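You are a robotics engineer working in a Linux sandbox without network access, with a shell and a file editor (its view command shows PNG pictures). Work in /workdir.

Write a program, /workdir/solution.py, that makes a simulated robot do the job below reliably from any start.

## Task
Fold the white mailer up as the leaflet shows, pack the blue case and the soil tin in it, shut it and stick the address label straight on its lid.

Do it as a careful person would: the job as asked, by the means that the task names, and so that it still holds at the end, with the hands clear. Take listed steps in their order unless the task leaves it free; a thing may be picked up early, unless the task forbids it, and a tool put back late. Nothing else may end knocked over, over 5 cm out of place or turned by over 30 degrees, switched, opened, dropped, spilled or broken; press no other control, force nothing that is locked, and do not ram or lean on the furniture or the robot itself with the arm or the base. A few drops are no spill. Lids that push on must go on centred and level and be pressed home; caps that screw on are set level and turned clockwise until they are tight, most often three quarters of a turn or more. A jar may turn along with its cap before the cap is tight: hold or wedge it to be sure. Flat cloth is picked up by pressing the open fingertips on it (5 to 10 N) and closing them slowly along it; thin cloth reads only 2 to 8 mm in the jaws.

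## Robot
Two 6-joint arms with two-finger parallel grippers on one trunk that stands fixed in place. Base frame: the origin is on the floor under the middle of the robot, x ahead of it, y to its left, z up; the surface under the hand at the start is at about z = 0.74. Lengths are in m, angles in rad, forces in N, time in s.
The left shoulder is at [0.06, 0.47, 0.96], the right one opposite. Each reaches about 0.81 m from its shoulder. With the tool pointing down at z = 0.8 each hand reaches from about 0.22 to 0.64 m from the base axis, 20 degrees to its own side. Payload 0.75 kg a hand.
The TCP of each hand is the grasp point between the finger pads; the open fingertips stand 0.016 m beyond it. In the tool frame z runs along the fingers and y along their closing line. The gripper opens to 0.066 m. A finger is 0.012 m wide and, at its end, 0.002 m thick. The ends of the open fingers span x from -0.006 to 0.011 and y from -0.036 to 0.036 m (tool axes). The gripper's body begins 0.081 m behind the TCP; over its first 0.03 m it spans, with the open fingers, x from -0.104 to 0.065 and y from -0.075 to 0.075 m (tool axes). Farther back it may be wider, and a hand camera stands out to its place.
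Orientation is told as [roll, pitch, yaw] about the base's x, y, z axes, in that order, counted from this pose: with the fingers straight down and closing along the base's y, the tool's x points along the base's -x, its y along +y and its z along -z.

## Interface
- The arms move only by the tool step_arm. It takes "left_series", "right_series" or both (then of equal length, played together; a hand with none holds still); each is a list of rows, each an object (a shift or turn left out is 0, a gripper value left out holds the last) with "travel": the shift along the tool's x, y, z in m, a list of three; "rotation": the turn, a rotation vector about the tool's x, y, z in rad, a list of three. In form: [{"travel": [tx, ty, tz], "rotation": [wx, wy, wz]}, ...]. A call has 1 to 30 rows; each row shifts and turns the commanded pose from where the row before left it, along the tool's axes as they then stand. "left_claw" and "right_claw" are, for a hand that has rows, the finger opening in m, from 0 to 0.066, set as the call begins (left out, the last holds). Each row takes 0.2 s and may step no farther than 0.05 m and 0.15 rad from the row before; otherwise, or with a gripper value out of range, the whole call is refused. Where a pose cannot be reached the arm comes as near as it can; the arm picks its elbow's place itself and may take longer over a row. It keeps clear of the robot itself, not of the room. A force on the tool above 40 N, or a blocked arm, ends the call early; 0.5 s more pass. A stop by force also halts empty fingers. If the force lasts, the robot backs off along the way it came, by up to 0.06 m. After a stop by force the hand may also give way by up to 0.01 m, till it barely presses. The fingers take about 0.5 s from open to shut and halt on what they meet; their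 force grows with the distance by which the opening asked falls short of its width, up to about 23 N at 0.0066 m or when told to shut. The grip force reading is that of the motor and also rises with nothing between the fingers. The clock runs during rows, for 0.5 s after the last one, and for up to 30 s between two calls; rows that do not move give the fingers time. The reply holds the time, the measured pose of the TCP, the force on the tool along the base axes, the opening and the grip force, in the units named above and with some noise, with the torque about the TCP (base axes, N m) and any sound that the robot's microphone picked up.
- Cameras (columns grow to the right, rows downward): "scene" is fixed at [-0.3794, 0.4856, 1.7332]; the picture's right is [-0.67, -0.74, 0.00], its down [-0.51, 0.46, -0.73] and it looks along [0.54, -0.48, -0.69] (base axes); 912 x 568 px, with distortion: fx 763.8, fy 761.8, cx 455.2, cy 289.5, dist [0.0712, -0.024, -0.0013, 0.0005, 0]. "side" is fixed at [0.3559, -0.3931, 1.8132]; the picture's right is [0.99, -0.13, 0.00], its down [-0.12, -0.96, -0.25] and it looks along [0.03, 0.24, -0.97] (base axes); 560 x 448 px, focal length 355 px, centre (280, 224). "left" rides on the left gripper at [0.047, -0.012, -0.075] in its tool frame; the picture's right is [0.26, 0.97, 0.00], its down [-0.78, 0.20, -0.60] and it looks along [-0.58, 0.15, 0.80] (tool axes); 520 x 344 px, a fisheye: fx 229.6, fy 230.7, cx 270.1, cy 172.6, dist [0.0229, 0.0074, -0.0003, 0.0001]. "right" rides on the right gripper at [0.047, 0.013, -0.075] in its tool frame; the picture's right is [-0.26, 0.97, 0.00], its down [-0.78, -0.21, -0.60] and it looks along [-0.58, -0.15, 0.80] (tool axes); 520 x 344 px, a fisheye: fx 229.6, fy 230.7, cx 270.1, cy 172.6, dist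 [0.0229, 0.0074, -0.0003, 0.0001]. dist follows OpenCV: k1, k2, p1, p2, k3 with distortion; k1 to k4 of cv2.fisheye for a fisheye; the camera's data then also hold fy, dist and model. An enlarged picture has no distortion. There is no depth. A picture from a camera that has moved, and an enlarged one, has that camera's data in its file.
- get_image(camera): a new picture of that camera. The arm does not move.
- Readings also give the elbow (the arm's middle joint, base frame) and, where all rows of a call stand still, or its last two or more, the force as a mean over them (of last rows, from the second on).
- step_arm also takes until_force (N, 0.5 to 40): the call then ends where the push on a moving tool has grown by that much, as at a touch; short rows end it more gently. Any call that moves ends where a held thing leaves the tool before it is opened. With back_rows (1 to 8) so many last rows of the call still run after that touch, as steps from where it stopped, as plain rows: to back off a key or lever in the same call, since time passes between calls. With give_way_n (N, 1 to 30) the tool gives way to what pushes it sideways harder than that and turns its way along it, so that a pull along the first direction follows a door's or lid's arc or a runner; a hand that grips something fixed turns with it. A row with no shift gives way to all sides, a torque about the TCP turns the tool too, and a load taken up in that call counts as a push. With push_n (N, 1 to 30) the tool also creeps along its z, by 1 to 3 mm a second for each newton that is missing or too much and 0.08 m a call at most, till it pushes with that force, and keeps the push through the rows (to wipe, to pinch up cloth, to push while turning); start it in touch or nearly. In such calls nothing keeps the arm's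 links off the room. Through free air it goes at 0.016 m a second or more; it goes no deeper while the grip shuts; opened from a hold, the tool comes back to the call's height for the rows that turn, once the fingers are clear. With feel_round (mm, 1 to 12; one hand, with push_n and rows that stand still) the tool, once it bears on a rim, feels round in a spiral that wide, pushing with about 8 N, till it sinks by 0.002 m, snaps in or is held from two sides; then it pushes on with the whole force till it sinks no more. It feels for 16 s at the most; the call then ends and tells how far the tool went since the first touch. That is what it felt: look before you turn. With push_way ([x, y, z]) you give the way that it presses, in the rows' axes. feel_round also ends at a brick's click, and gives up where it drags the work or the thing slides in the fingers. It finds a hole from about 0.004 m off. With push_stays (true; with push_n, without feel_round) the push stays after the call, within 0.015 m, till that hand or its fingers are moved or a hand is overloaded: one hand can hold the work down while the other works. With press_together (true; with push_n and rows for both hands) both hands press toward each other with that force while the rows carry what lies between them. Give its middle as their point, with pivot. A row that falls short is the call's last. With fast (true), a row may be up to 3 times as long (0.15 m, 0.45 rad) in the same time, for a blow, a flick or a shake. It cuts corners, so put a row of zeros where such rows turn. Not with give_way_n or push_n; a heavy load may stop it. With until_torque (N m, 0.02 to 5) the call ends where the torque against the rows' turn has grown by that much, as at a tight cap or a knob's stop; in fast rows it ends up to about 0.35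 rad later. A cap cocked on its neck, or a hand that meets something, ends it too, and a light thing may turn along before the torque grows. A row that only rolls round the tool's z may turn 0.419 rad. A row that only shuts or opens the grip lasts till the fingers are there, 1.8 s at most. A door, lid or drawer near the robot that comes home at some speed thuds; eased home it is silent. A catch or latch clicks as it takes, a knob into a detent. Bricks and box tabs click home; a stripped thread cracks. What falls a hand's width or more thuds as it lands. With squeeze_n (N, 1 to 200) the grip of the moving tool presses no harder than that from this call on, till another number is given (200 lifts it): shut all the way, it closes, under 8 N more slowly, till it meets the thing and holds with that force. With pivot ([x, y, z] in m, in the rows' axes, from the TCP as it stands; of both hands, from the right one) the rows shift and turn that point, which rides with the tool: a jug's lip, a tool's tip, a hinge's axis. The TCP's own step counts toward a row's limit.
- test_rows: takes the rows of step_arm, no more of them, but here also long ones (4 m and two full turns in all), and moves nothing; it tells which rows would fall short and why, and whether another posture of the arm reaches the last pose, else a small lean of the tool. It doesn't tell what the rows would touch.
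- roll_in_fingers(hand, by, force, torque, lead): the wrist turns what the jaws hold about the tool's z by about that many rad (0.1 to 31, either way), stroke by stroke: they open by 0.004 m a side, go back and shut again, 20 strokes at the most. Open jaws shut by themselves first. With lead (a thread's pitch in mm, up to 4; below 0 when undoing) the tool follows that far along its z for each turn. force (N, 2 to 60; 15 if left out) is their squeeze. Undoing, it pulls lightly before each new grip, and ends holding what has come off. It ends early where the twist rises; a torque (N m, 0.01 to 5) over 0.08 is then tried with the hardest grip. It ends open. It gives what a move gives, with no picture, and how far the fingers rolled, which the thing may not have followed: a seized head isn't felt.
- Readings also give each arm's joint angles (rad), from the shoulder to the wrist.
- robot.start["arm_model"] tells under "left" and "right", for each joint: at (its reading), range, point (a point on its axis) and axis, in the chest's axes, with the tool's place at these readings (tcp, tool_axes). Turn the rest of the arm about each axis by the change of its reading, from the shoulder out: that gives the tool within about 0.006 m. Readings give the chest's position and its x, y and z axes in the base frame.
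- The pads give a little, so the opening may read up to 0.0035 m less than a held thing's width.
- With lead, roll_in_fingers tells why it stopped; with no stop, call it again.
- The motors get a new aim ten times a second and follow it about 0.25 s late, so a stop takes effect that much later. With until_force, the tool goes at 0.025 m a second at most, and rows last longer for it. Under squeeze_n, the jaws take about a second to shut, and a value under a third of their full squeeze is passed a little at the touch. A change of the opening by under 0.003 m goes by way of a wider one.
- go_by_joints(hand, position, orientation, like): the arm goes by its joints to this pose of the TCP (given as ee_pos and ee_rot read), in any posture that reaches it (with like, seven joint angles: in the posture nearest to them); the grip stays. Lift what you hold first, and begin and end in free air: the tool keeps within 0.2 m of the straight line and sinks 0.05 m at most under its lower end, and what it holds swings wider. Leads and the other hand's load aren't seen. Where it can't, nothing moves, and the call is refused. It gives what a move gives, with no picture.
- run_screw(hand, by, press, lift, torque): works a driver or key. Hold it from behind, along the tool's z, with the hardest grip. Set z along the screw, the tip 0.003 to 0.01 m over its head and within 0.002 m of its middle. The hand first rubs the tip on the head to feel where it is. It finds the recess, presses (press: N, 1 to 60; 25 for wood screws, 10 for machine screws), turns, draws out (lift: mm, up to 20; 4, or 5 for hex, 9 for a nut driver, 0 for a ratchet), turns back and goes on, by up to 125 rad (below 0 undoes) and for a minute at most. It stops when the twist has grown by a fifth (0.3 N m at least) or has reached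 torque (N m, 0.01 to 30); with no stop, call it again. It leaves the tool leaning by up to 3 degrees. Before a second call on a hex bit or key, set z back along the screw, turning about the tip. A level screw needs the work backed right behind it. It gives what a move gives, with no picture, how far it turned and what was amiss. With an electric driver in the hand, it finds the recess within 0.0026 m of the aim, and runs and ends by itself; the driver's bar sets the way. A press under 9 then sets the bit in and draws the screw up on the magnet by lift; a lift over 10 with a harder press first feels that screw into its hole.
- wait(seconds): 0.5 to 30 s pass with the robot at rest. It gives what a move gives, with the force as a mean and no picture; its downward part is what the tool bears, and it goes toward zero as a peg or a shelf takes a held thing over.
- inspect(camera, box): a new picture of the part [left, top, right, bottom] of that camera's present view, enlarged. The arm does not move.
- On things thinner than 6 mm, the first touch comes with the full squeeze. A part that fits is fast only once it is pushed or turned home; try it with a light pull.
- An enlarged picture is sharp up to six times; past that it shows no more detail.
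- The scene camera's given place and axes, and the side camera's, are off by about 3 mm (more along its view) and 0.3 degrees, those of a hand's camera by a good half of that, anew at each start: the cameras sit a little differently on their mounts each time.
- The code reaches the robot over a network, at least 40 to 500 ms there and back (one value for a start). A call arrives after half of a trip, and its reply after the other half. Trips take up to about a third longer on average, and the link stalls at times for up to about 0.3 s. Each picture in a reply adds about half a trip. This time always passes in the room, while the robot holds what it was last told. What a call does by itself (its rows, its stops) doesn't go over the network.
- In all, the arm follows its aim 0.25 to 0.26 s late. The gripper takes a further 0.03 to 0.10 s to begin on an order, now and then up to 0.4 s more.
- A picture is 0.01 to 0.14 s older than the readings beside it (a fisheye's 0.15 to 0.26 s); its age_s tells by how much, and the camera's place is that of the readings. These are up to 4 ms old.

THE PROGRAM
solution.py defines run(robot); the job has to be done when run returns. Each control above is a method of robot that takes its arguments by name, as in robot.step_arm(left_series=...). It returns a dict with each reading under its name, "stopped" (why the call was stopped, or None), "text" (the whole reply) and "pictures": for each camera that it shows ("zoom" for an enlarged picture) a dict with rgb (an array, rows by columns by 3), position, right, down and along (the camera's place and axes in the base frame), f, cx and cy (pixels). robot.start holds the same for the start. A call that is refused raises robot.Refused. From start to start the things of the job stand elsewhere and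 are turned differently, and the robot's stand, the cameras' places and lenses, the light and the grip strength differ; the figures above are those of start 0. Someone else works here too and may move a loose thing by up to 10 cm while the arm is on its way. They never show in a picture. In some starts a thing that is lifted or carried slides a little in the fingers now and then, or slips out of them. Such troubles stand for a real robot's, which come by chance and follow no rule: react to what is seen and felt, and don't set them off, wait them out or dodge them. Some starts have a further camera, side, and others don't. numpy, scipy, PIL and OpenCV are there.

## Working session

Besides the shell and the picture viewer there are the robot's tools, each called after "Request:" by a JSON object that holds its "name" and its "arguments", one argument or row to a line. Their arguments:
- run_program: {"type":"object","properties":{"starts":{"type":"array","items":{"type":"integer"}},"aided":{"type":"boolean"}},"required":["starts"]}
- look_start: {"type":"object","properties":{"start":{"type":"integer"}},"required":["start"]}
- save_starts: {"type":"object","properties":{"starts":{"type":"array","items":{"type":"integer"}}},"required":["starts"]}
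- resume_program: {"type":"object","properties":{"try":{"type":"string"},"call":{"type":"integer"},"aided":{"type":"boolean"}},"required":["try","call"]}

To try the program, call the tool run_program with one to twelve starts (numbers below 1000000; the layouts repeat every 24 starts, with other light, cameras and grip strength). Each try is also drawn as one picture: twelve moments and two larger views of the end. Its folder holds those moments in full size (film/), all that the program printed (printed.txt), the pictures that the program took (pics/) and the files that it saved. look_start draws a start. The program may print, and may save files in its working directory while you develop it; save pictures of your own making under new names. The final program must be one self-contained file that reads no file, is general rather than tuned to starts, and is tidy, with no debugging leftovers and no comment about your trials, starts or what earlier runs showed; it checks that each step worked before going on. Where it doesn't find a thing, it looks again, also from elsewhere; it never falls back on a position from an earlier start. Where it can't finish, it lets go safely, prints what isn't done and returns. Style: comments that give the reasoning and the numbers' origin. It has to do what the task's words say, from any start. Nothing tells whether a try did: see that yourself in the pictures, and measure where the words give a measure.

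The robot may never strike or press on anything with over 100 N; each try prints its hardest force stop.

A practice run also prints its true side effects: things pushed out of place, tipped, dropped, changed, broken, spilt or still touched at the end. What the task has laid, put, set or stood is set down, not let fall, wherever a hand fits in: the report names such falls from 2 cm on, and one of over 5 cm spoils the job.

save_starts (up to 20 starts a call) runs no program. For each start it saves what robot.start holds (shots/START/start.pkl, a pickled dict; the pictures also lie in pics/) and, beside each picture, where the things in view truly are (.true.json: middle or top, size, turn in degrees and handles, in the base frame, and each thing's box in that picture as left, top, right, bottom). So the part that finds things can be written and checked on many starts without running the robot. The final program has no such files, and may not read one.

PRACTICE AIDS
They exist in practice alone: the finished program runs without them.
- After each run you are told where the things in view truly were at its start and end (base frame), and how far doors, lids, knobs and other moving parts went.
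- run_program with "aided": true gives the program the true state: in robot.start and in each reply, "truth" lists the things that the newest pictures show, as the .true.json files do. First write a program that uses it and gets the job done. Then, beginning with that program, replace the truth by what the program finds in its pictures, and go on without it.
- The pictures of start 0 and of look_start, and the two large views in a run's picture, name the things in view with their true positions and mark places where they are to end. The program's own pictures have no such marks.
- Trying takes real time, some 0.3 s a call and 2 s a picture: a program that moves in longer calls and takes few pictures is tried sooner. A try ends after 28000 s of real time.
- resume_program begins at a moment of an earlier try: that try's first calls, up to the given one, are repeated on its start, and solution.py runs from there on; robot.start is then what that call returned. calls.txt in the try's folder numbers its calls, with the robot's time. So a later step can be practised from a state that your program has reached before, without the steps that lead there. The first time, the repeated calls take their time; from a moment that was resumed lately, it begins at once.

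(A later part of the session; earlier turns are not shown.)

```bash
cd /workdir; cat src/p4*.py src/p5*.py
```

```text
# ---------------------------------------------------------------------------------------------
# Vision: the models' outlines are fitted to the edges in the pictures
# ---------------------------------------------------------------------------------------------

# Spreads (mm along, and rad about, a camera's axes). The mounts' are those that the task gives.
FIXED_MOUNT = np.r_[3, 3, 6, np.radians([0.3, 0.3, 0.3])]
HAND_MOUNT = np.r_[1.7, 1.7, 2.5, np.radians([0.2, 0.2, 0.2])]
FIXED_SHAKE = np.r_[1.0, 1.0, 1.0, np.radians([0.01, 0.01, 0.05])]      # left over in one picture
HAND_SHAKE = np.r_[0.5, 0.5, 0.5, np.radians([0.15, 0.15, 0.15])]
JOINT_SPREAD = np.radians([1.5, 1.5, 1.5, 3, 3, 3])


class Camera:
    def __init__(self, hand=None):
        self.hand = hand
        self.error = np.zeros(6)        # of its mount


class View:
    """One picture, with its lens and its place."""

    def __init__(self, picture, camera):
        self.camera, self.shake = camera, np.zeros(6)
        self.lens = {key: picture.get(key) for key in ("f", "fy", "cx", "cy", "dist", "model")}
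        self.told = Pose(1e3 * np.array(picture["position"]) - TABLE,
                         np.c_[picture["right"], picture["down"], picture["along"]])
        if camera.hand:
            self.q, self.told = camera.hand.q, camera.hand.told.inverse() @ self.told
        self.rgb = np.asarray(picture["rgb"])
        r, g, b = np.moveaxis(cv2.GaussianBlur(self.rgb.astype(np.float32), (0, 0), 0.7), -1, 0)
        # Shade changes a colour's level but hardly its ratios. The table's green stands about 0.3
        # above the mean of red and blue, card about 0; r + b - g sets the two furthest apart.
        self.green = np.clip(((g - (r + b) / 2) / ((r + g + b) / 3 + 10) - 0.06) / 0.08, 0, 1) * (g > r)
        self.white = r + b - g
        self.layers = {"blue": 2 * (b - r) / (b + r + 40), "red": np.log(r + 30), "grey": 3 * np.log(r + g + b + 90)}
        # The arms are the only dark grey things near the card.
        self.dark = (self.white < 0.36 * np.percentile(self.white[::4, ::4], 99)) & (self.green < 0.5)

    def pose(self):
        hand, error = self.camera.hand, self.camera.error + self.shake
        mount = self.told @ Pose(error[:3], rotation(error[3:]))
        return hand.chain(self.q + hand.offset)[0] @ mount if hand else mount

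    def pixels(self, points):
        x, y, z = np.moveaxis(self.pose().inverse()(points), -1, 0)
        lens = self.lens
        if lens["model"] == "fisheye":
            r = np.hypot(x, y) + 1e-9
            angle = np.arctan2(r, z)
            scale = angle * np.polyval(np.r_[lens["dist"][::-1], 1], angle ** 2) / r
            u, v = np.where(angle < 1.1, x * scale, 1e3), y * scale     # black beyond 1.1 rad
        else:
            u, v = x / np.maximum(z, 1), y / np.maximum(z, 1)
            if lens["dist"] is not None:
                k1, k2, p1, p2, k3 = lens["dist"]
                r2 = np.minimum(u * u + v * v, 1)
                scale = np.polyval([k3, k2, k1, 1], r2)
                u, v = (u * scale + 2 * p1 * u * v + p2 * (r2 + 2 * u * u),
                        v * scale + 2 * p2 * u * v + p1 * (r2 + 2 * v * v))
        return np.stack([lens["f"] * u + lens["cx"], (lens["fy"] or lens["f"]) * v + lens["cy"]], -1)

    def sample(self, points, *layers):
        """Each layer's values at points of the room; nan outside the picture."""
        where = np.moveaxis(self.pixels(points)[..., ::-1], -1, 0)
        return [map_coordinates(layer, where, np.float32, order=1, cval=np.nan) for layer in layers]


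Match = namedtuple("Match", "panel points across offset found open")


def card_edges(view, points, across, reach):
    """Looks for the end of something white within `reach` of each point, along `across`.

    Returns the offsets of the edges, which were found, and which points the robot doesn't hide.
    """
    pixel = np.median(np.linalg.norm(points - view.pose().p, axis=1)) / view.lens["f"]
    step = np.clip(0.6 * pixel, 0.5, 2)
    n, far = int(np.ceil(reach / step)), int(np.ceil(4.5 / step)) + 2
    offsets = np.arange(-n - far, n + far + 1) * step
    white, green, dark = view.sample(points[:, None] + offsets[:, None] * across[:, None],
                                     view.white, view.green, view.dark)

    def shifted(layer, k):
        return layer[:, far + k:far + k + 2 * n + 1]

    inner, drop = shifted(white, -2), shifted(white, -2) - shifted(white, 2)
    robot = dark > 0.5
    good = (drop > 0.17 * inner + 4) & (shifted(green, -3) < 0.5) & ~shifted(robot, -3) & ~shifted(robot, far)
    offsets = offsets[far:-far]
    best = np.where(good, drop / (1 + 0.5 * (offsets / reach) ** 2), 0).argmax(1)
    found = good[np.arange(len(best)), best]
    hidden = shifted(robot, -far)[:, n] | shifted(robot, far)[:, n] | np.isnan(drop[:, n])
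    return offsets[best], found, found | ~hidden


def match(view, shape, frames, reach, panels=None):
    index, points, across, _ = shape.edges(frames, view.pose().p, panels)
    if len(index) == 0:
        return Match(index, points, across, np.zeros(0), index > 0, index > 0)
    return Match(index, points, across, *card_edges(view, points, across, reach))


def fit(views, shape, spreads, reaches=(10, 6, 3, 3), prior=None, calibrate=False):
    """Moves the values named in `spreads` until the shape's outline lies on the edges.

    This is robust Gauss-Newton with each value tied to its prior by its spread. To calibrate, the
    cameras' mounts and the arms' joint offsets move as well. Returns the spreads that remain.
    """
    keys, prior = list(spreads), prior or dict(shape.state)
    values = np.array([shape[key] - prior[key] for key in keys])
    unknowns = [(values, [spreads[key] for key in keys])]
    unknowns += [(view.shake, HAND_SHAKE if view.camera.hand else FIXED_SHAKE) for view in views]
    for camera in dict.fromkeys(view.camera for view in views if calibrate):
        unknowns.append((camera.error, HAND_MOUNT if camera.hand else FIXED_MOUNT))
        if camera.hand:
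            unknowns.append((camera.hand.offset, JOINT_SPREAD))
    ends = np.cumsum([len(vector) for vector, _ in unknowns])
    columns = {id(vector): slice(end - len(vector), end) for (vector, _), end in zip(unknowns, ends)}
    tie = np.concatenate([spread for _, spread in unknowns]) ** -2.0
    for reach in reaches:
        frames, rows, offsets = shape.frames(), [], []
        twists = np.array([shape.twists(key, frames) for key in keys])
        for view in views:
            m = match(view, shape, frames, reach)
            lever = np.c_[m.across, np.cross(m.points, m.across)][m.found]
            J, eye, hand = np.zeros((len(lever), len(tie))), view.pose(), view.camera.hand
            J[:, :len(keys)] = np.einsum("kni,ni->nk", twists[:, m.panel[m.found]], lever)
            J[:, columns[id(view.shake)]] = -lever @ np.r_[np.c_[eye.R.T, np.zeros((3, 3))], twist(eye.p, eye.R.T)].T
            if calibrate:
                J[:, columns[id(view.camera.error)]] = J[:, columns[id(view.shake)]]
                if hand:
                    J[:, columns[id(hand.offset)]] = -lever @ hand.chain(view.q + hand.offset)[1].T
            rows.append(J)
            offsets.append(m.offset[m.found])
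        J, offsets = np.vstack(rows), np.concatenate(offsets)
        now, change = np.concatenate([vector for vector, _ in unknowns]), np.zeros(len(tie))
        for scale in reach * np.array([1, 0.6, 0.4, 0.3]):
            # Neighbouring points share their errors, so each counts as good to 1.5 mm only.
            weight = 1 / (1 + ((offsets - J @ change) / scale) ** 2) ** 2 / 1.5 ** 2
            H = J.T @ (J * weight[:, None]) + np.diag(tie)
            change = np.linalg.solve(H, J.T @ (weight * offsets) - tie * now)
        for vector, _ in unknowns:
            vector += change[columns[id(vector)]]
        shape.state.update({key: prior[key] + value for key, value in zip(keys, values)})
    return dict(zip(keys, np.sqrt(np.diag(np.linalg.inv(H)))))


def agreement(views, shape, panels=None, reach=2.5):
    """How many points of the outline lie on edges, and how many are open to view."""
    frames = shape.frames()
    matches = [match(view, shape, frames, reach, panels) for view in views]
    return (sum((m.found / (1 + (m.offset / reach) ** 2)).sum() for m in matches),
            sum(m.open.sum() for m in matches))


def search(views, shape, xs, ys, yaws):
    """Copies of the shape, best first, put where it would hide the table and have green round it."""
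    places = grid(shape["x"] + xs, shape["y"] + ys, shape["yaw"] + yaws)
    moves, scores = flat(*places.T) @ shape.frame().inverse(), np.zeros(len(places))
    frames, step = shape.frames(), xs[1] - xs[0]
    for view in views:
        _, points, across, free = shape.edges(frames, view.pose().p)
        if free.sum() < 10:
            continue
        keep = np.flatnonzero(free)[::1 + free.sum() // 70]
        blur = 0.4 * step * view.lens["f"] / np.linalg.norm(frames.p[0] - view.pose().p)
        for sign, layer in ((1, view.green), (-1, ~view.dark - 2.5 * view.green)):
            probes = (points + sign * 0.7 * step * across)[keep]
            scores += np.nan_to_num(view.sample(moves(probes), cv2.GaussianBlur(layer, (0, 0), blur))[0]).mean(1)
    while scores.max() > -np.inf:
        best = places[scores.argmax()]
        yield shape.but(dict(zip(("x", "y", "yaw"), best)))
        scores[(np.abs(places - best) < 2.5 * np.array([step, step, yaws[1] - yaws[0]])).all(1)] = -np.inf


def locate(views, shape, span, swing):
    """The place within `span` mm and `swing` degrees where the shape's outline fits best."""
    found = []
    shifts = np.arange(-span, span + 1, 20)
    for guess in itertools.islice(search(views, shape, shifts, shifts, np.arange(-swing, swing + 1, 10)), 8):
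        for view in views:
            view.shake[:] = 0
        fit(views, guess, dict(x=30, y=30, yaw=10), (25, 15, 8, 4, 3))
        found.append((agreement(views, guess)[0], guess))
    return max(found, key=lambda pair: pair[0])[1]


def scan(views, shape, crease):
    """Tries a crease at all its angles and keeps that at which the panels it carries fit best."""
    options = [{crease: angle} for angle in range(-10, 131, 5)]
    if crease[0] == "outer":
        # A side wall is locked, or else its three creases have sprung back about alike.
        options = [rolled_wall(crease[1])] + [side_wall(crease[1], angle, 0.8 * curl * angle, 10 + curl * angle)
                                              for angle in range(0, 76, 8) for curl in (0.4, 0.8, 1.2)]
    scores = []
    for option in options:
        found, shown = agreement(views, shape.but(option), shape.carried_by(crease), 4)
        scores.append(found - 0.4 * shown - abs(option[crease] - shape[crease]) / 20)
    shape.state.update(options[np.argmax(scores)])


def spot(views, thing, centre, span, base):
    """Where the thing's top shows best within `span` of a centre, if it stands at height `base`.

    Each picture is laid onto the plane of that top. The score is the mean agreement, up to 1,
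    between the directions of the slopes there and those of the outline, in the pictures that see
    it best. A round thing may be lighter or darker than what lies behind, so its directions count
    with doubled angles. Returns the score and the thing's frame.
    """
    cell, half = 1.5, 38
    axis = cell * np.arange(-int(span / cell) - half, int(span / cell) + half + 1)
    plane = grid(centre[0] + axis, centre[1] + axis, [base + thing.size[2]]).reshape(len(axis), len(axis), 3)
    power, fields = 1 + thing.round, []
    for view in views:
        pixel = np.linalg.norm(view.pose().p - plane[len(axis) // 2, len(axis) // 2]) / view.lens["f"]
        layer = cv2.GaussianBlur(view.layers[thing.layer], (0, 0), max(0.5 * cell / pixel, 0.3))
        slope = np.nan_to_num(np.tensordot([1, 1j], np.gradient(view.sample(plane, layer)[0]), 1))
        field = (slope / (np.abs(slope) + 0.03)) ** power
        fields.append(np.stack([field.real, field.imag], -1).astype(np.float32))

    def template(yaw):
        points, normals = (thing.outline @ [1, 1j] * np.exp(1j * np.radians(yaw))).T
        drawn = np.zeros((2 * half + 1, 2 * half + 1), complex)
        np.add.at(drawn, tuple(np.rint(np.array([points.real, points.imag]) / cell + half).astype(int)), normals ** power)
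        return cv2.GaussianBlur(np.stack([drawn.real, drawn.imag], -1).astype(np.float32), (0, 0), 0.6) / len(points)

    total, best = sum(fields), (-np.inf,)
    for yaw in [0] if thing.round else range(0, 180, 2):
        _, score, _, (j, i) = cv2.minMaxLoc(cv2.matchTemplate(total, template(yaw), cv2.TM_CCORR))
        best = max(best, (score, i, j, yaw))
    _, i, j, yaw = best
    scores = [(field[i:i + 2 * half + 1, j:j + 2 * half + 1] * template(yaw)).sum() for field in fields]
    return np.mean(sorted(scores)[-2:]), Pose((*plane[i + half, j + half, :2], base), turn(Z, yaw))


# ---------------------------------------------------------------------------------------------
# Motion
# ---------------------------------------------------------------------------------------------

class Ground:
    """How high things may stand on and round the table, on a grid in the room."""

    CELL, CORNER, SIZE = 5.0, np.array([50.0, -750.0]), (170, 300)

    def __init__(self):
        self.cells = np.c_[self.CORNER + self.CELL * grid(*map(np.arange, self.SIZE)), np.zeros(np.prod(self.SIZE))]
        self.table = np.ones(self.SIZE, np.uint8)
        self.settle(self.unseen())

    def unseen(self):
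        """What is not known to be free counts as low in the hands' reach, and as tall beyond it."""
        return np.where(self.cells[:, 0] > 620, 330.0, 85.0)

    def carve(self, views, mailer, case):
        """A cell is free if it shows green in some picture, lies under the blank or is off the table."""
        free = cKDTree(mailer.points()).query(self.cells, distance_upper_bound=8)[0] < 8
        for view in views:
            near = np.linalg.norm(self.cells - view.pose().p, axis=1) < (450 if view.camera.hand else np.inf)
            free |= near & (view.sample(self.cells, view.green)[0] > 0.6)
        free, speck = free.reshape(self.SIZE).astype(np.uint8), np.ones((3, 3))
        _, patches = cv2.connectedComponents(cv2.morphologyEx(free, cv2.MORPH_OPEN, speck))
        largest = patches == 1 + np.bincount(patches.ravel())[1:].argmax()
        self.table = cv2.fillConvexPoly(np.zeros_like(free), cv2.convexHull(cv2.findNonZero(largest.astype(np.uint8))), 1)
        taken = cv2.morphologyEx(cv2.erode(self.table, speck, iterations=3) & (1 - free), cv2.MORPH_OPEN, speck).ravel()
        board = np.linalg.norm(self.cells - case.frame.p, axis=1) < 155
        self.settle(taken * np.where(board, BOARD + case.size[2], self.unseen()))

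    def settle(self, heights):
        """Takes over heights, adds the robot's own plate, and widens all by a margin of 10 mm."""
        heights = np.where(self.cells[:, 0] < 162, np.maximum(heights, 100), heights)
        self.heights = cv2.dilate(heights.reshape(self.SIZE), cv2.getStructuringElement(cv2.MORPH_ELLIPSE, (5, 5)))

    def cell(self, points):
        cell = np.clip(np.rint((points[..., :2] - self.CORNER) / self.CELL).astype(int), 0, np.subtract(self.SIZE, 1))
        return cell[..., 0], cell[..., 1]

    def above(self, points):
        """How far points lie over what may stand there."""
        return points[..., 2] - self.heights[self.cell(points)]


class Slipped(Setback):
    """What the hand held has left it."""


Load = namedtuple("Load", "hand thing taken points")        # the hand's pose on taking it; points in its frame


class Rig:
    """The hands and the cameras. Moves are given in `frame`, which is mostly the mailer's."""

    def __init__(self, robot):
        self.robot, self.frame = robot, Pose()
        self.hands = {s: Hand(robot.start, s) for s in SIDES}
        self.cameras = {hand.name: Camera(hand) for hand in self.hands.values()}
        self.wide = {}      # the fixed cameras' whole pictures
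        for name, picture in robot.start["pictures"].items():
            if name not in self.cameras:
                self.cameras[name] = Camera()
                self.wide[name] = View(picture, self.cameras[name])
        self.ground = Ground()
        self.mailer = Shape(mailer_panels(), CARD, x=380)
        self.case, self.tin, self.label = loose_things()
        self.load = None
        self.clicks = self.attempt = 0
        self.squared = self.wiped = False

    def goal(self, hand):
        return self.frame.inverse() @ hand.goal

    def where(self, hand):
        return self.frame.inverse() @ hand.pose()

    def go(self, *moves, step=30, swing=6.3, hold=0, **options):
        """Moves the hands together along straight lines: `step` mm and `swing` degrees a row."""
        paths = {}
        for move in moves:
            path = [move.hand.goal]
            for pose in move.poses:
                path += path[-1].line(self.frame @ pose, step, swing)
            paths[move] = stack(path)
        count = max(1, *(len(path.p) - 1 for path in paths.values()))
        self.follow(paths, np.r_[sweep(0, 1, 1 / (count - 0.5)), np.ones(hold)], **options)

    def follow(self, paths, times, ramp=False, squeeze=None, free=False):
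        """Plays paths at the given shares of their length. With `ramp`, pushes change gradually."""
        aims, orders = {}, {"squeeze_n": squeeze} if squeeze else {}
        for (hand, _, claw, push), path in paths.items():
            if hand.leeway(path).min() < min(-5, hand.leeway(path[0]) - 1):
                raise Setback(f"the {hand.name} hand cannot reach")
            q = np.transpose([np.interp(times, np.linspace(0, 1, len(path.p)), joint) for joint in hand.joints(path).T])
            before, hand.push = hand.push, hand.push if push is None else self.frame.R @ push
            aims[hand] = hand.aims(q, [before + (hand.push - before) * (u if ramp else 1) for u in times])
            hand.goal = path[-1]
            if claw is not None:
                hand.claw, orders[hand.name + "_claw"] = claw, claw / 1e3
        self.play(aims, orders)
        for hand in aims if free else ():
            hand.learn()

    def play(self, aims, orders):
        """Sends the aims as rows, within step_arm's limits of 50 mm, 0.15 rad and 30 rows."""
        rows, at = [], [hand.aim for hand in aims]
        for poses in zip(*aims.values()):
            count = max(len(a.line(b, 45, 8.4)) for a, b in zip(at, poses))
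            rows += zip(*[[Pose(a.p + u * (b.p - a.p), a.R @ rotation(u * rotvec(a.R.T @ b.R)))
                           for u in np.arange(1, count + 1) / count] for a, b in zip(at, poses)])
            at = poses
        for first in range(0, len(rows), 30):
            for hand, poses in zip(aims, zip(*rows[first:first + 30])):
                steps = [(a @ Pose(-TIP)).inverse() @ b @ Pose(-TIP) for a, b in zip((hand.aim,) + poses, poses)]
                orders[hand.name + "_series"] = [dict(travel=list(s.p / 1e3), rotation=list(rotvec(s.R))) for s in steps]
                hand.aim = poses[-1]
            try:
                reply = self.note(self.robot.step_arm(**orders))
            except self.robot.Refused as refusal:
                reply = dict(self.note(self.robot.wait(seconds=0.5)), stopped=str(refusal))
            stop = reply["stopped"] or next((line for line in reply["text"].splitlines()
                                             if "out of reach" in line or "would meet" in line), None)
            if stop and "held thing" in stop and not self.load:
                # Card that slides off a fingertip ends the call too, and does no harm.
                done = first + int(re.search(r"row (\d+)", stop)[1]) - 1
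                for hand in aims:
                    hand.aim, hand.aim_known = hand.told, False
                return self.play(dict(zip(aims, zip(*rows[min(done, len(rows) - 1):]))), orders)
            if stop:
                for hand in aims:
                    hand.rest()
                raise (Slipped if "held thing" in stop else Setback)(stop)

    def note(self, reply):
        for hand in self.hands.values():
            hand.read(reply)
        self.clicks += sum(line.count("click") for line in reply["text"].splitlines() if "heard" in line)
        return reply

    def wait(self, seconds):
        self.note(self.robot.wait(seconds=seconds))

    def arrive(self, *moves, within=1.5, **options):
        """A move through free air, corrected until the hands truly stand at its end."""
        self.go(*moves, free=True, **options)
        for _ in range(2):
            late = [move.hand for move in moves if np.linalg.norm(move.hand.pose().p - move.hand.goal.p) > within]
            if late:
                self.go(*[hand.to() for hand in late], free=True, hold=1)

    def fly(self, hand, pose, claw=None):
        """Takes a hand to a pose by its joints, the shortest way that keeps clear of everything."""
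        other, start, end = self.hands[-hand.side], hand.goal, self.frame @ pose
        body = np.vstack([gripper_points(hand.gap)[::2], gripper_points(hand.gap if claw is None else claw)[1::2],
                          self.load.points if self.load and self.load.hand is hand else ZERO])
        things = cKDTree(np.vstack([self.mailer.points(), other.pose()(gripper_points(other.gap))]))
        routes = [[]] + [via for h in (50, 100, 170) for via in ([start + h * Z], [end + h * Z], [start + h * Z, end + h * Z])]
        routes += [[start + h * Z, self.parking(hand), end + h * Z] for h in (0, 60, 130)]
        best = (-np.inf, None)
        for via in routes:
            if via and hand.leeway(stack(via)).min() < 0:
                continue
            path = self.joint_path(hand, stack([start, *via, end]))
            points = path(body)
            gaps = np.minimum(things.query(points, distance_upper_bound=30)[0], self.ground.above(points)).min(1)
            # 20 mm allow for the arm's lag and sag; less will do near ends that lie nearer themselves.
            need = np.minimum.reduce([gaps[i] + 0.25 * np.linalg.norm(path.p - path.p[i], axis=1) for i in (0, -1)])
            spare = (gaps - np.minimum(need, 20)).min()
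            if spare > best[0]:
                best = (spare, path)
            if spare > -2:
                break
        rows = int(np.ceil((len(best[1].p) - 1) / 2))
        times = np.r_[np.arange(1, rows), rows - 0.4, rows - 0.1, rows] / rows        # easing out
        self.follow({hand.to(claw=claw, push=ZERO): best[1]}, times, free=True)
        if not hand.aim_known:
            self.take_aim(hand, hand.aim)

    def take_aim(self, hand, pose):
        """Rows are relative, so only a move by the joints makes sure where the robot aims."""
        tcp = pose @ Pose(-TIP)
        try:
            reply = self.robot.go_by_joints(hand=hand.name, position=list((tcp.p + TABLE) / 1e3), like=hand.posture,
                                            orientation=list(Rotation.from_matrix(tcp.R @ DOWN).as_euler("xyz")))
        except self.robot.Refused:
            return
        if self.note(reply)["stopped"]:
            hand.rest()
        else:
            hand.aim, hand.aim_known = pose, True

    @staticmethod
    def joint_path(hand, corners):
        """Poses half a row apart, with the joints moving evenly and resting at each corner."""
        corners, q = hand.joints(corners), []
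        for a, b in zip(corners, corners[1:]):
            rough = hand.chain(np.linspace(a, b, 9))[0]
            turns = np.linalg.norm(rotvec(np.swapaxes(rough.R[1:], 1, 2) @ rough.R[:-1]), axis=1)
            rows = 8 * max(np.linalg.norm(np.diff(rough.p, axis=0), axis=1).max() / 40, turns.max() / 0.135)
            q += [a] + list(np.linspace(a, b, 2 * int(rows) + 3))
        return hand.chain(np.array(q))[0]

    @staticmethod
    def parking(hand):
        """Out to the hand's own side, high over the low things and out of the cameras' way."""
        return Pose((330, -350 * hand.side, 190), tool(-Z, Y, X))

    def park(self, hand):
        self.fly(hand, self.frame.inverse() @ self.parking(hand), claw=66)

    def withdraw(self):
        """Takes the hands that are over the mailer out to their sides, where they hide little."""
        for s, hand in self.hands.items():
            at = self.goal(hand)
            aside = Pose((210 * s, np.clip(at.p[1], -20, 20), 170), at.R)
            if s * at.p[0] < 200 or at.p[2] < 120:
                if hand.leeway(self.frame @ aside) > 5 and at.R[2, 2] < -0.8 and self.frame.R[1, 0] < -0.7:
                    self.fly(hand, aside)
                else:
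                    self.park(hand)

    def picture(self, name):
        return View(self.robot.get_image(camera=name)["pictures"][name], self.cameras[name])

    def zoom(self, name, points):
        """An enlarged picture of what lies round some points, or None if they are out of view."""
        wide = self.wide[name]
        pixels, size = wide.pixels(points), np.array(wide.rgb.shape[1::-1])
        low, high = np.clip([pixels.min(0) - 25, pixels.max(0) + 25], 0, size).astype(int)
        if (high - low).min() < 20:
            return None
        reply = self.robot.inspect(camera=name, box=[*low.tolist(), *high.tolist()])
        return View(reply["pictures"]["zoom"], self.cameras[name])



    def look(self, *creases, hands=()):
        """Measures the mailer's place and some creases. In doubt, all cameras search farther round."""
        views = [self.zoom("scene", self.mailer.points())] + [self.picture(hand.name) for hand in hands]
        for span in (0, 140):
            views = [view for view in views if view]
            mailer = locate(views, self.mailer, span, 40) if span else self.mailer.but({})
            spreads = dict(x=15, y=15, yaw=5)
            fit(views, mailer, spreads, (15, 8, 4))
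            for crease in creases:
                scan(views, mailer, crease)
            fit(views, mailer, {**spreads, **dict.fromkeys(creases, 5)}, (6, 4, 3))
            found, shown = agreement(views, mailer)
            if found > max(0.45 * shown, 30):
                self.mailer, self.frame = mailer, mailer.frame()
                return
            views = views[:1] + [self.picture(name) for name in self.cameras]
        raise Setback("the mailer is not to be seen where it was")

    def approach(self, *moves, creases=()):
        """Flies hands to poses just short of the mailer and looks again: it may have been moved."""
        before = self.frame
        for move in moves:
            self.fly(move.hand, move.poses[0], move.claw)
        self.look(*creases, hands=[move.hand for move in moves])
        self.require(np.abs((before.inverse() @ self.frame)(100 * np.eye(3)) - 100 * np.eye(3)).max() < 15,
                     "the mailer has moved")
        self.arrive(*moves)

    def expect(self, angles):
        self.mailer = self.mailer.but(angles)

    def require(self, condition, trouble):
        if not condition:
            raise Setback(trouble)
```

```bash
cd /workdir; cat src/p6*.py
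```

```text
# ---------------------------------------------------------------------------------------------
# Folding the tray. Places are in the mailer's frame and follow from the blank's outline.
# ---------------------------------------------------------------------------------------------

# A flap that lies on the table: the hand that works it, the place on its crease where it does,
# the way and the distance to its edge, and the side for the gripper's bulky mount.
Flap = namedtuple("Flap", "name side hinge out length bulk")
FRONT = Flap("front", -1, np.array([-42, -59, 1.5]), -Y, 58.3, -X)
BACK_EAR = {s: Flap(("back ear", s), s, np.array([90 * s, 82, 1.5]), s * X, 56.3, Y) for s in SIDES}
INNER = {s: Flap(("inner", s), s, np.array([158 * s, 0, 1.5]), s * X, 58.0, Y) for s in SIDES}


def lean(side, out=0, forward=0, closing=X, bulk=-Y):
    """Tool axes for fingers that point down, with the hand leaning out to its side and forward."""
    return turn(X, forward) @ turn(Y, side * out) @ tool(-Z, closing, bulk)


def on(rig, panel, point, angles=None):
    """A panel's frame at a point of it, as it stands or with some creases at other angles."""
    return rig.mailer.but(angles or {}).folds()[panel] @ Pose(point)


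def hover(move, height=70):
    return move.hand.to(move.poses[0] + height * Z, claw=move.claw)


def press(rig, *moves):
    """Down onto the card: quickly to 8 mm over it, then gently until the hands push as told."""
    rig.go(*[hover(move, 8) for move in moves])
    rig.go(*moves, step=4, hold=1)


def lift(rig, *hands, height=75):
    rig.go(*[hand.to(rig.goal(hand) + 10 * Z, rig.goal(hand) + height * Z, push=ZERO) for hand in hands])


def grasp(rig, *moves):
    """Along the fingers onto the card, and shut."""
    rig.go(*[move.hand.to(*move.poses) for move in moves], step=18)
    rig.go(*[move.hand.to(claw=0) for move in moves], hold=3, squeeze=200)
    # The pads give, so 3 mm of card read about 1.8 mm and empty jaws 0.
    rig.require(all(move.hand.gap > 0.8 for move in moves), "the fingers missed the card")


def holding(rig, side, x, y, gap):
    """A crease is stronger than the blank is heavy, so the idle hand pins the floor to the table."""
    R = lean(side, 27, closing=Y, bulk=side * X)
    return rig.hands[side].to(fingertip((x, y, CARD), R, ZERO, gap), claw=gap, push=-12 * Z)


def across(flap, tilt, slant):
    """Tool axes with the jaws across a flap, leaning toward its edge and, off the mount, along it."""
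    aside = -X if flap is FRONT else -Y
    return turn(np.cross(Z, flap.out), tilt) @ turn(np.cross(Z, aside), slant) @ tool(-Z, flap.out, flap.bulk)


def prise(rig, flap, slant=0):
    """Lifts a flap's edge off the table, where no finger gets under it.

    One fingertip presses just inside the crease. The other pinches the 3 mm edge against it, and
    the hand tips over the pressing one. A tilt of 2.4 degrees over the 68 mm between the tips puts
    the second just over the table; further tries vary it. The flap comes to rest about 10 mm up.
    """
    hand = rig.hands[flap.side]
    tilt = 2.4 + (0, -0.7, 0.7, -1.4)[rig.attempt % 4]
    heel = flap.hinge + (flap.length - 63) * flap.out + 1.5 * Z

    def at(gap, raised=0):
        return fingertip(heel, across(flap, tilt - raised, slant * raised / 36), -flap.out, gap)

    rig.approach(hand.to(at(66) + 40 * Z, claw=66))
    rig.go(hand.to(at(66) + 4 * Z), step=12)
    rig.go(hand.to(at(66), push=-11 * Z), step=2, hold=1)
    rig.go(hand.to(at(57), claw=40), step=2, hold=4, squeeze=6.5)     # harder, the flap would buckle
    rig.go(hand.to(*[at(57, raised) for raised in sweep(0, 36, 6)]))
    caught = hand.gap > 46
    rig.go(hand.to(at(57, 36) + 3 * Z, claw=min(hand.gap + 8, 66), push=ZERO), hold=1, squeeze=200)
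    rig.go(hand.to(at(57, 36).back(25) + 13 * Z, at(66) + 55 * Z), step=15)
    rig.require(caught, "the edge slipped from the fingertip")
    rig.expect({flap.name: 10})


def fold_over(rig, flap, holder, most, dwell, slant=0, last_tilt=25, stiffness=0):
    """Gets a fingertip under a prised flap and sweeps it over to the angle `most`.

    `stiffness` is the crease's, in N mm per degree of its elastic bend. The soft arms are told the
    force that this gives, and the holder most of its counterpart, so that the blank stays put.
    """
    hand, radius = rig.hands[flap.side], flap.length - 13

    def at(angle, gap, beyond=0):
        # Up to 60 degrees the tip keeps 9 mm inside the flap's edge and 11 mm under it.
        place = flap.length * polar(flap.out, Z, angle) + (beyond - 9) * flap.out - 11 * Z
        place = flap.hinge + (place if angle <= 60 else radius * polar(flap.out, Z, angle) + beyond * flap.out)
        tilt = np.interp(angle, (90, most), (10, last_tilt))
        return fingertip(np.maximum(place, (-np.inf, -np.inf, 1.5)), across(flap, tilt, slant), flap.out, gap)

    def push(poses, angle, gap, share=1, **options):
        force = share * stiffness * (9 + 0.42 * angle) / radius * polar(Z, -flap.out, angle)
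        rig.go(hand.to(*poses, claw=gap, push=force), holder.hand.to(push=holder.push - 0.6 * force * (1, 1, 0)),
               ramp=True, **options)

    first = np.clip(rig.mailer[flap.name], 10, 80)
    rig.approach(hover(holder), hand.to(at(first, 50, 16) + 60 * Z, claw=50))
    press(rig, holder)
    press(rig, hand.to(at(first, 50, 16)))
    if first < 50:
        push([at(a, 50) for a in (first, *sweep(first, 50, 10))], 50, 50, step=9)
    push([at(a, 50) for a in sweep(max(first, 50), 90, 10)], 90, 50, step=9)
    # Past upright the jaws narrow, to keep the leading finger off the floor.
    push([at(a, 26) for a in (95, *sweep(95, 125, 12))], 125, 26, step=12)
    push([at(a, 26) for a in sweep(125, most, 10)], most, 26, step=10, hold=2)
    if dwell:
        rig.wait(dwell)
    push([at(a, 26) for a in sweep(most, 75, 15)], 75, 26, share=0, step=18)
    rig.expect({flap.name: 84})
    rig.go(hand.to(at(75, 26, 12) + 40 * Z))
    lift(rig, holder.hand)


def fold_back_ear(rig, s):
    holder = rig.hands[-s].to(Pose((-72 * s, 20, 3.5), lean(-s, 22, bulk=Y)), claw=0, push=-9 * Z)
    fold_over(rig, BACK_EAR[s], holder, most=165, dwell=0)


def fold_front(rig):
    """The ears' roots meet the floor at 144 degrees; a long dwell makes up for the smaller bend."""
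    fold_over(rig, FRONT, holding(rig, 1, 40, 16, 10), most=138, dwell=15, slant=12, last_tilt=14, stiffness=4.9)


def fold_front_ear(rig, s):
    """A push would only tip the standing wall, so the ear is gripped from above and twisted in."""
    hand, holder, first = rig.hands[s], holding(rig, -s, -25 * s, 50, 30), rig.mailer["front ear", s]

    def at(angle):
        return about(np.array([90 * s, -62, 0]), Z, s * angle) @ Pose((132 * s, -62, 36), tool(-Z, Y, s * X))

    rig.approach(hover(holder), hand.to(at(first) + 50 * Z, claw=30))
    press(rig, holder)
    grasp(rig, hand.to(at(first)))
    rig.go(hand.to(*[at(a) for a in sweep(first, 150, 7.5)]), swing=8, hold=15)
    rig.go(hand.to(*[at(a) for a in sweep(150, 88, 7.8)]), swing=8)
    rig.go(hand.to(claw=20), hold=1)
    rig.expect({("front ear", s): 85})
    lift(rig, hand, height=55)
    lift(rig, holder.hand, height=100)


def raise_back(rig):
    """The left hand cranks the back wall up by its ear, and keeps hold of it.

    This wall carries the lid and cannot be overfolded, so it has to be held until the first side
    wall locks it. The hand leans less than the wall turns: past 30 degrees the grip is eased, and
    the ear pivots between the pads.
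    """
    hand, ear = rig.hands[-1], ("back ear", -1)
    holder = rig.hands[1].to(Pose((32, 0, 3.5), lean(1, 17, 10)), claw=0, push=-13 * Z)

    def at(angle):
        forward = min(angle - 8, 19 + 0.1 * angle)
        return (on(rig, ear, (-127.5, 97.5, 1.5), {"back": angle, ear: 83})
                @ Pose(R=turn(Y, -90) @ lean(-1, 0, forward - angle)))

    def crank(start, end):
        force = 4.6 * polar(Z, -Y, end + 45)        # the crease's 250 N mm on the grip's 54 mm
        rig.go(hand.to(*[at(a) for a in sweep(start, end, 8)], push=force),
               holder.hand.to(push=holder.push - 0.7 * force * Y), step=6, ramp=True)

    angle = max(rig.mailer["back"], 0)
    rig.approach(hover(holder, 85), hand.to(at(angle).back(50), claw=36))
    press(rig, holder)
    grasp(rig, hand.to(at(angle)))
    for end in (12, 30, 60, 88):
        if end == 60:
            rig.go(hand.to(claw=0), squeeze=11, hold=2)
        if end > angle:
            crank(angle, end)
            angle = end
    rig.expect({"back": 87, ear: 84})
    for _ in range(3):
        rig.look("back")
        if abs(rig.mailer["back"] - 87) < 3:
            break
        angle += np.clip(87 - rig.mailer["back"], -10, 10)
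        rig.go(hand.to(at(angle)), step=4, hold=1)
    rig.require(78 < rig.mailer["back"] < 96, "the back wall did not come up")
    rig.go(hand.to(claw=0), squeeze=200, hold=2)
    start = rig.goal(holder.hand)
    rig.go(holder.hand.to(start + 10 * Z, start + (12, -5, 66), start + (130, -15, 80), push=ZERO))
    # Turned in a little, the ear no longer pivots; it also takes over holding the blank down.
    rig.go(hand.to(about(np.array([-90, 59, 0]), Z, 12) @ rig.goal(hand), push=-6 * Z), hold=2, ramp=True)
    rig.expect({ear: 95})


def roll(rig, s):
    """Rolls a side wall up, over the ears and down again, until its two tabs click into the floor.

    A first sweep with the outer fingertip bends all three creases. In a second, the inner one
    hooks the wall's edge and draws it down while the outer finger backs the wall, and the jaws
    squeeze it upright low down, where they have the most leverage.
    """
    hand, clicks = rig.hands[s], rig.clicks

    def at(x, z, out, toward=0, gap=0, y=-18):
        return fingertip((s * x, y, z), lean(s, out, 5), toward * s * X, gap)

    def outer(gap, out, *places):
        return hand.to(*[at(x, z, out, 1, gap) for x, z in places], claw=gap)

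    def inner(gap, out, *places):
        return hand.to(*[at(x, z, out, -1, gap) for x, z in places], claw=gap)

    rig.approach(outer(50, 10, (223, 80)))
    press(rig, outer(50, 10, (223, 1.5)))
    rig.go(outer(50, 10, (210, 2), (203, 18), (194, 30), (178, 50)), step=9)
    rig.go(outer(50, 10, (158, 70), (128, 90), (96, 98)), step=14)
    rig.go(outer(32, 20, (78, 97), (62, 88), (50, 72)), step=12, hold=5)
    rig.go(outer(32, 20, (70, 100), (110, 135), (200, 140)))
    rig.go(inner(66, 20, (160, 125), (155, 82)))
    rig.go(inner(66, 20, (120, 85), (85, 88), (62, 84), (50, 74)), step=12)
    for gap, out, x, z in ((58, 18, 46, 60), (52, 12, 48, 46), (44, 5, 55, 33), (38, 0, 59, 20), (32, 0, 65, 10)):
        rig.go(inner(gap, out, (x, z)), step=7)
    rig.go(hand.to(at(88, 11, 0), claw=0), step=3, hold=2, squeeze=200)
    rig.expect({**rolled_wall(s), ("front ear", s): 90, ("back ear", s): 90, "front": 84})
    # Under a light squeeze the fingers wipe the inner wall down, so that the tabs catch in the slots.
    rig.go(hand.to(claw=0), squeeze=9, hold=1)
    rig.go(hand.to(at(89, 7, 0), push=-12 * Z), step=1, hold=2, ramp=True)
    rig.go(hand.to(at(89, 9, 0), claw=14, push=ZERO), hold=2, squeeze=200)
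    rig.go(hand.to(claw=22), hold=1)
    rig.go(hand.to(at(89.5, 72, 0)), step=25)
    for y, force in ((-18, 8), (-31, 12), (15, 12)):
        if rig.clicks < clicks + 2:
            rig.go(hand.to(at(88, 70, 0, y=y), claw=3), hold=1)
            rig.go(hand.to(at(88, 60, 0, y=y), push=-force * Z), step=3, hold=2)
            rig.go(hand.to(at(88, 75, 0, y=y), push=ZERO))


def side_grip(rig, s, forward=5):
    """Where a hand grips a rolled side wall to hold the tray."""
    return rig.hands[s].to(Pose((89.5 * s, -18, 38), lean(s, 0, forward)), claw=28)


def hold_side(rig, move):
    grasp(rig, move)
    rig.go(move.hand.to(push=-8 * Z), hold=1)


def let_go(rig, hand, gap=28, back=50):
    rig.go(hand.to(claw=gap, push=ZERO), hold=2, squeeze=200)
    rig.go(hand.to(rig.goal(hand).back(back)), step=20)


def roll_right(rig):
    raise_back(rig)
    roll(rig, 1)
    let_go(rig, rig.hands[-1], back=60)
    rig.expect({"back": 84, ("back ear", -1): 86})


def roll_left(rig):
    holder = side_grip(rig, 1)
    rig.approach(hover(holder, 45))
    hold_side(rig, holder)
    roll(rig, -1)
    let_go(rig, holder.hand)
```

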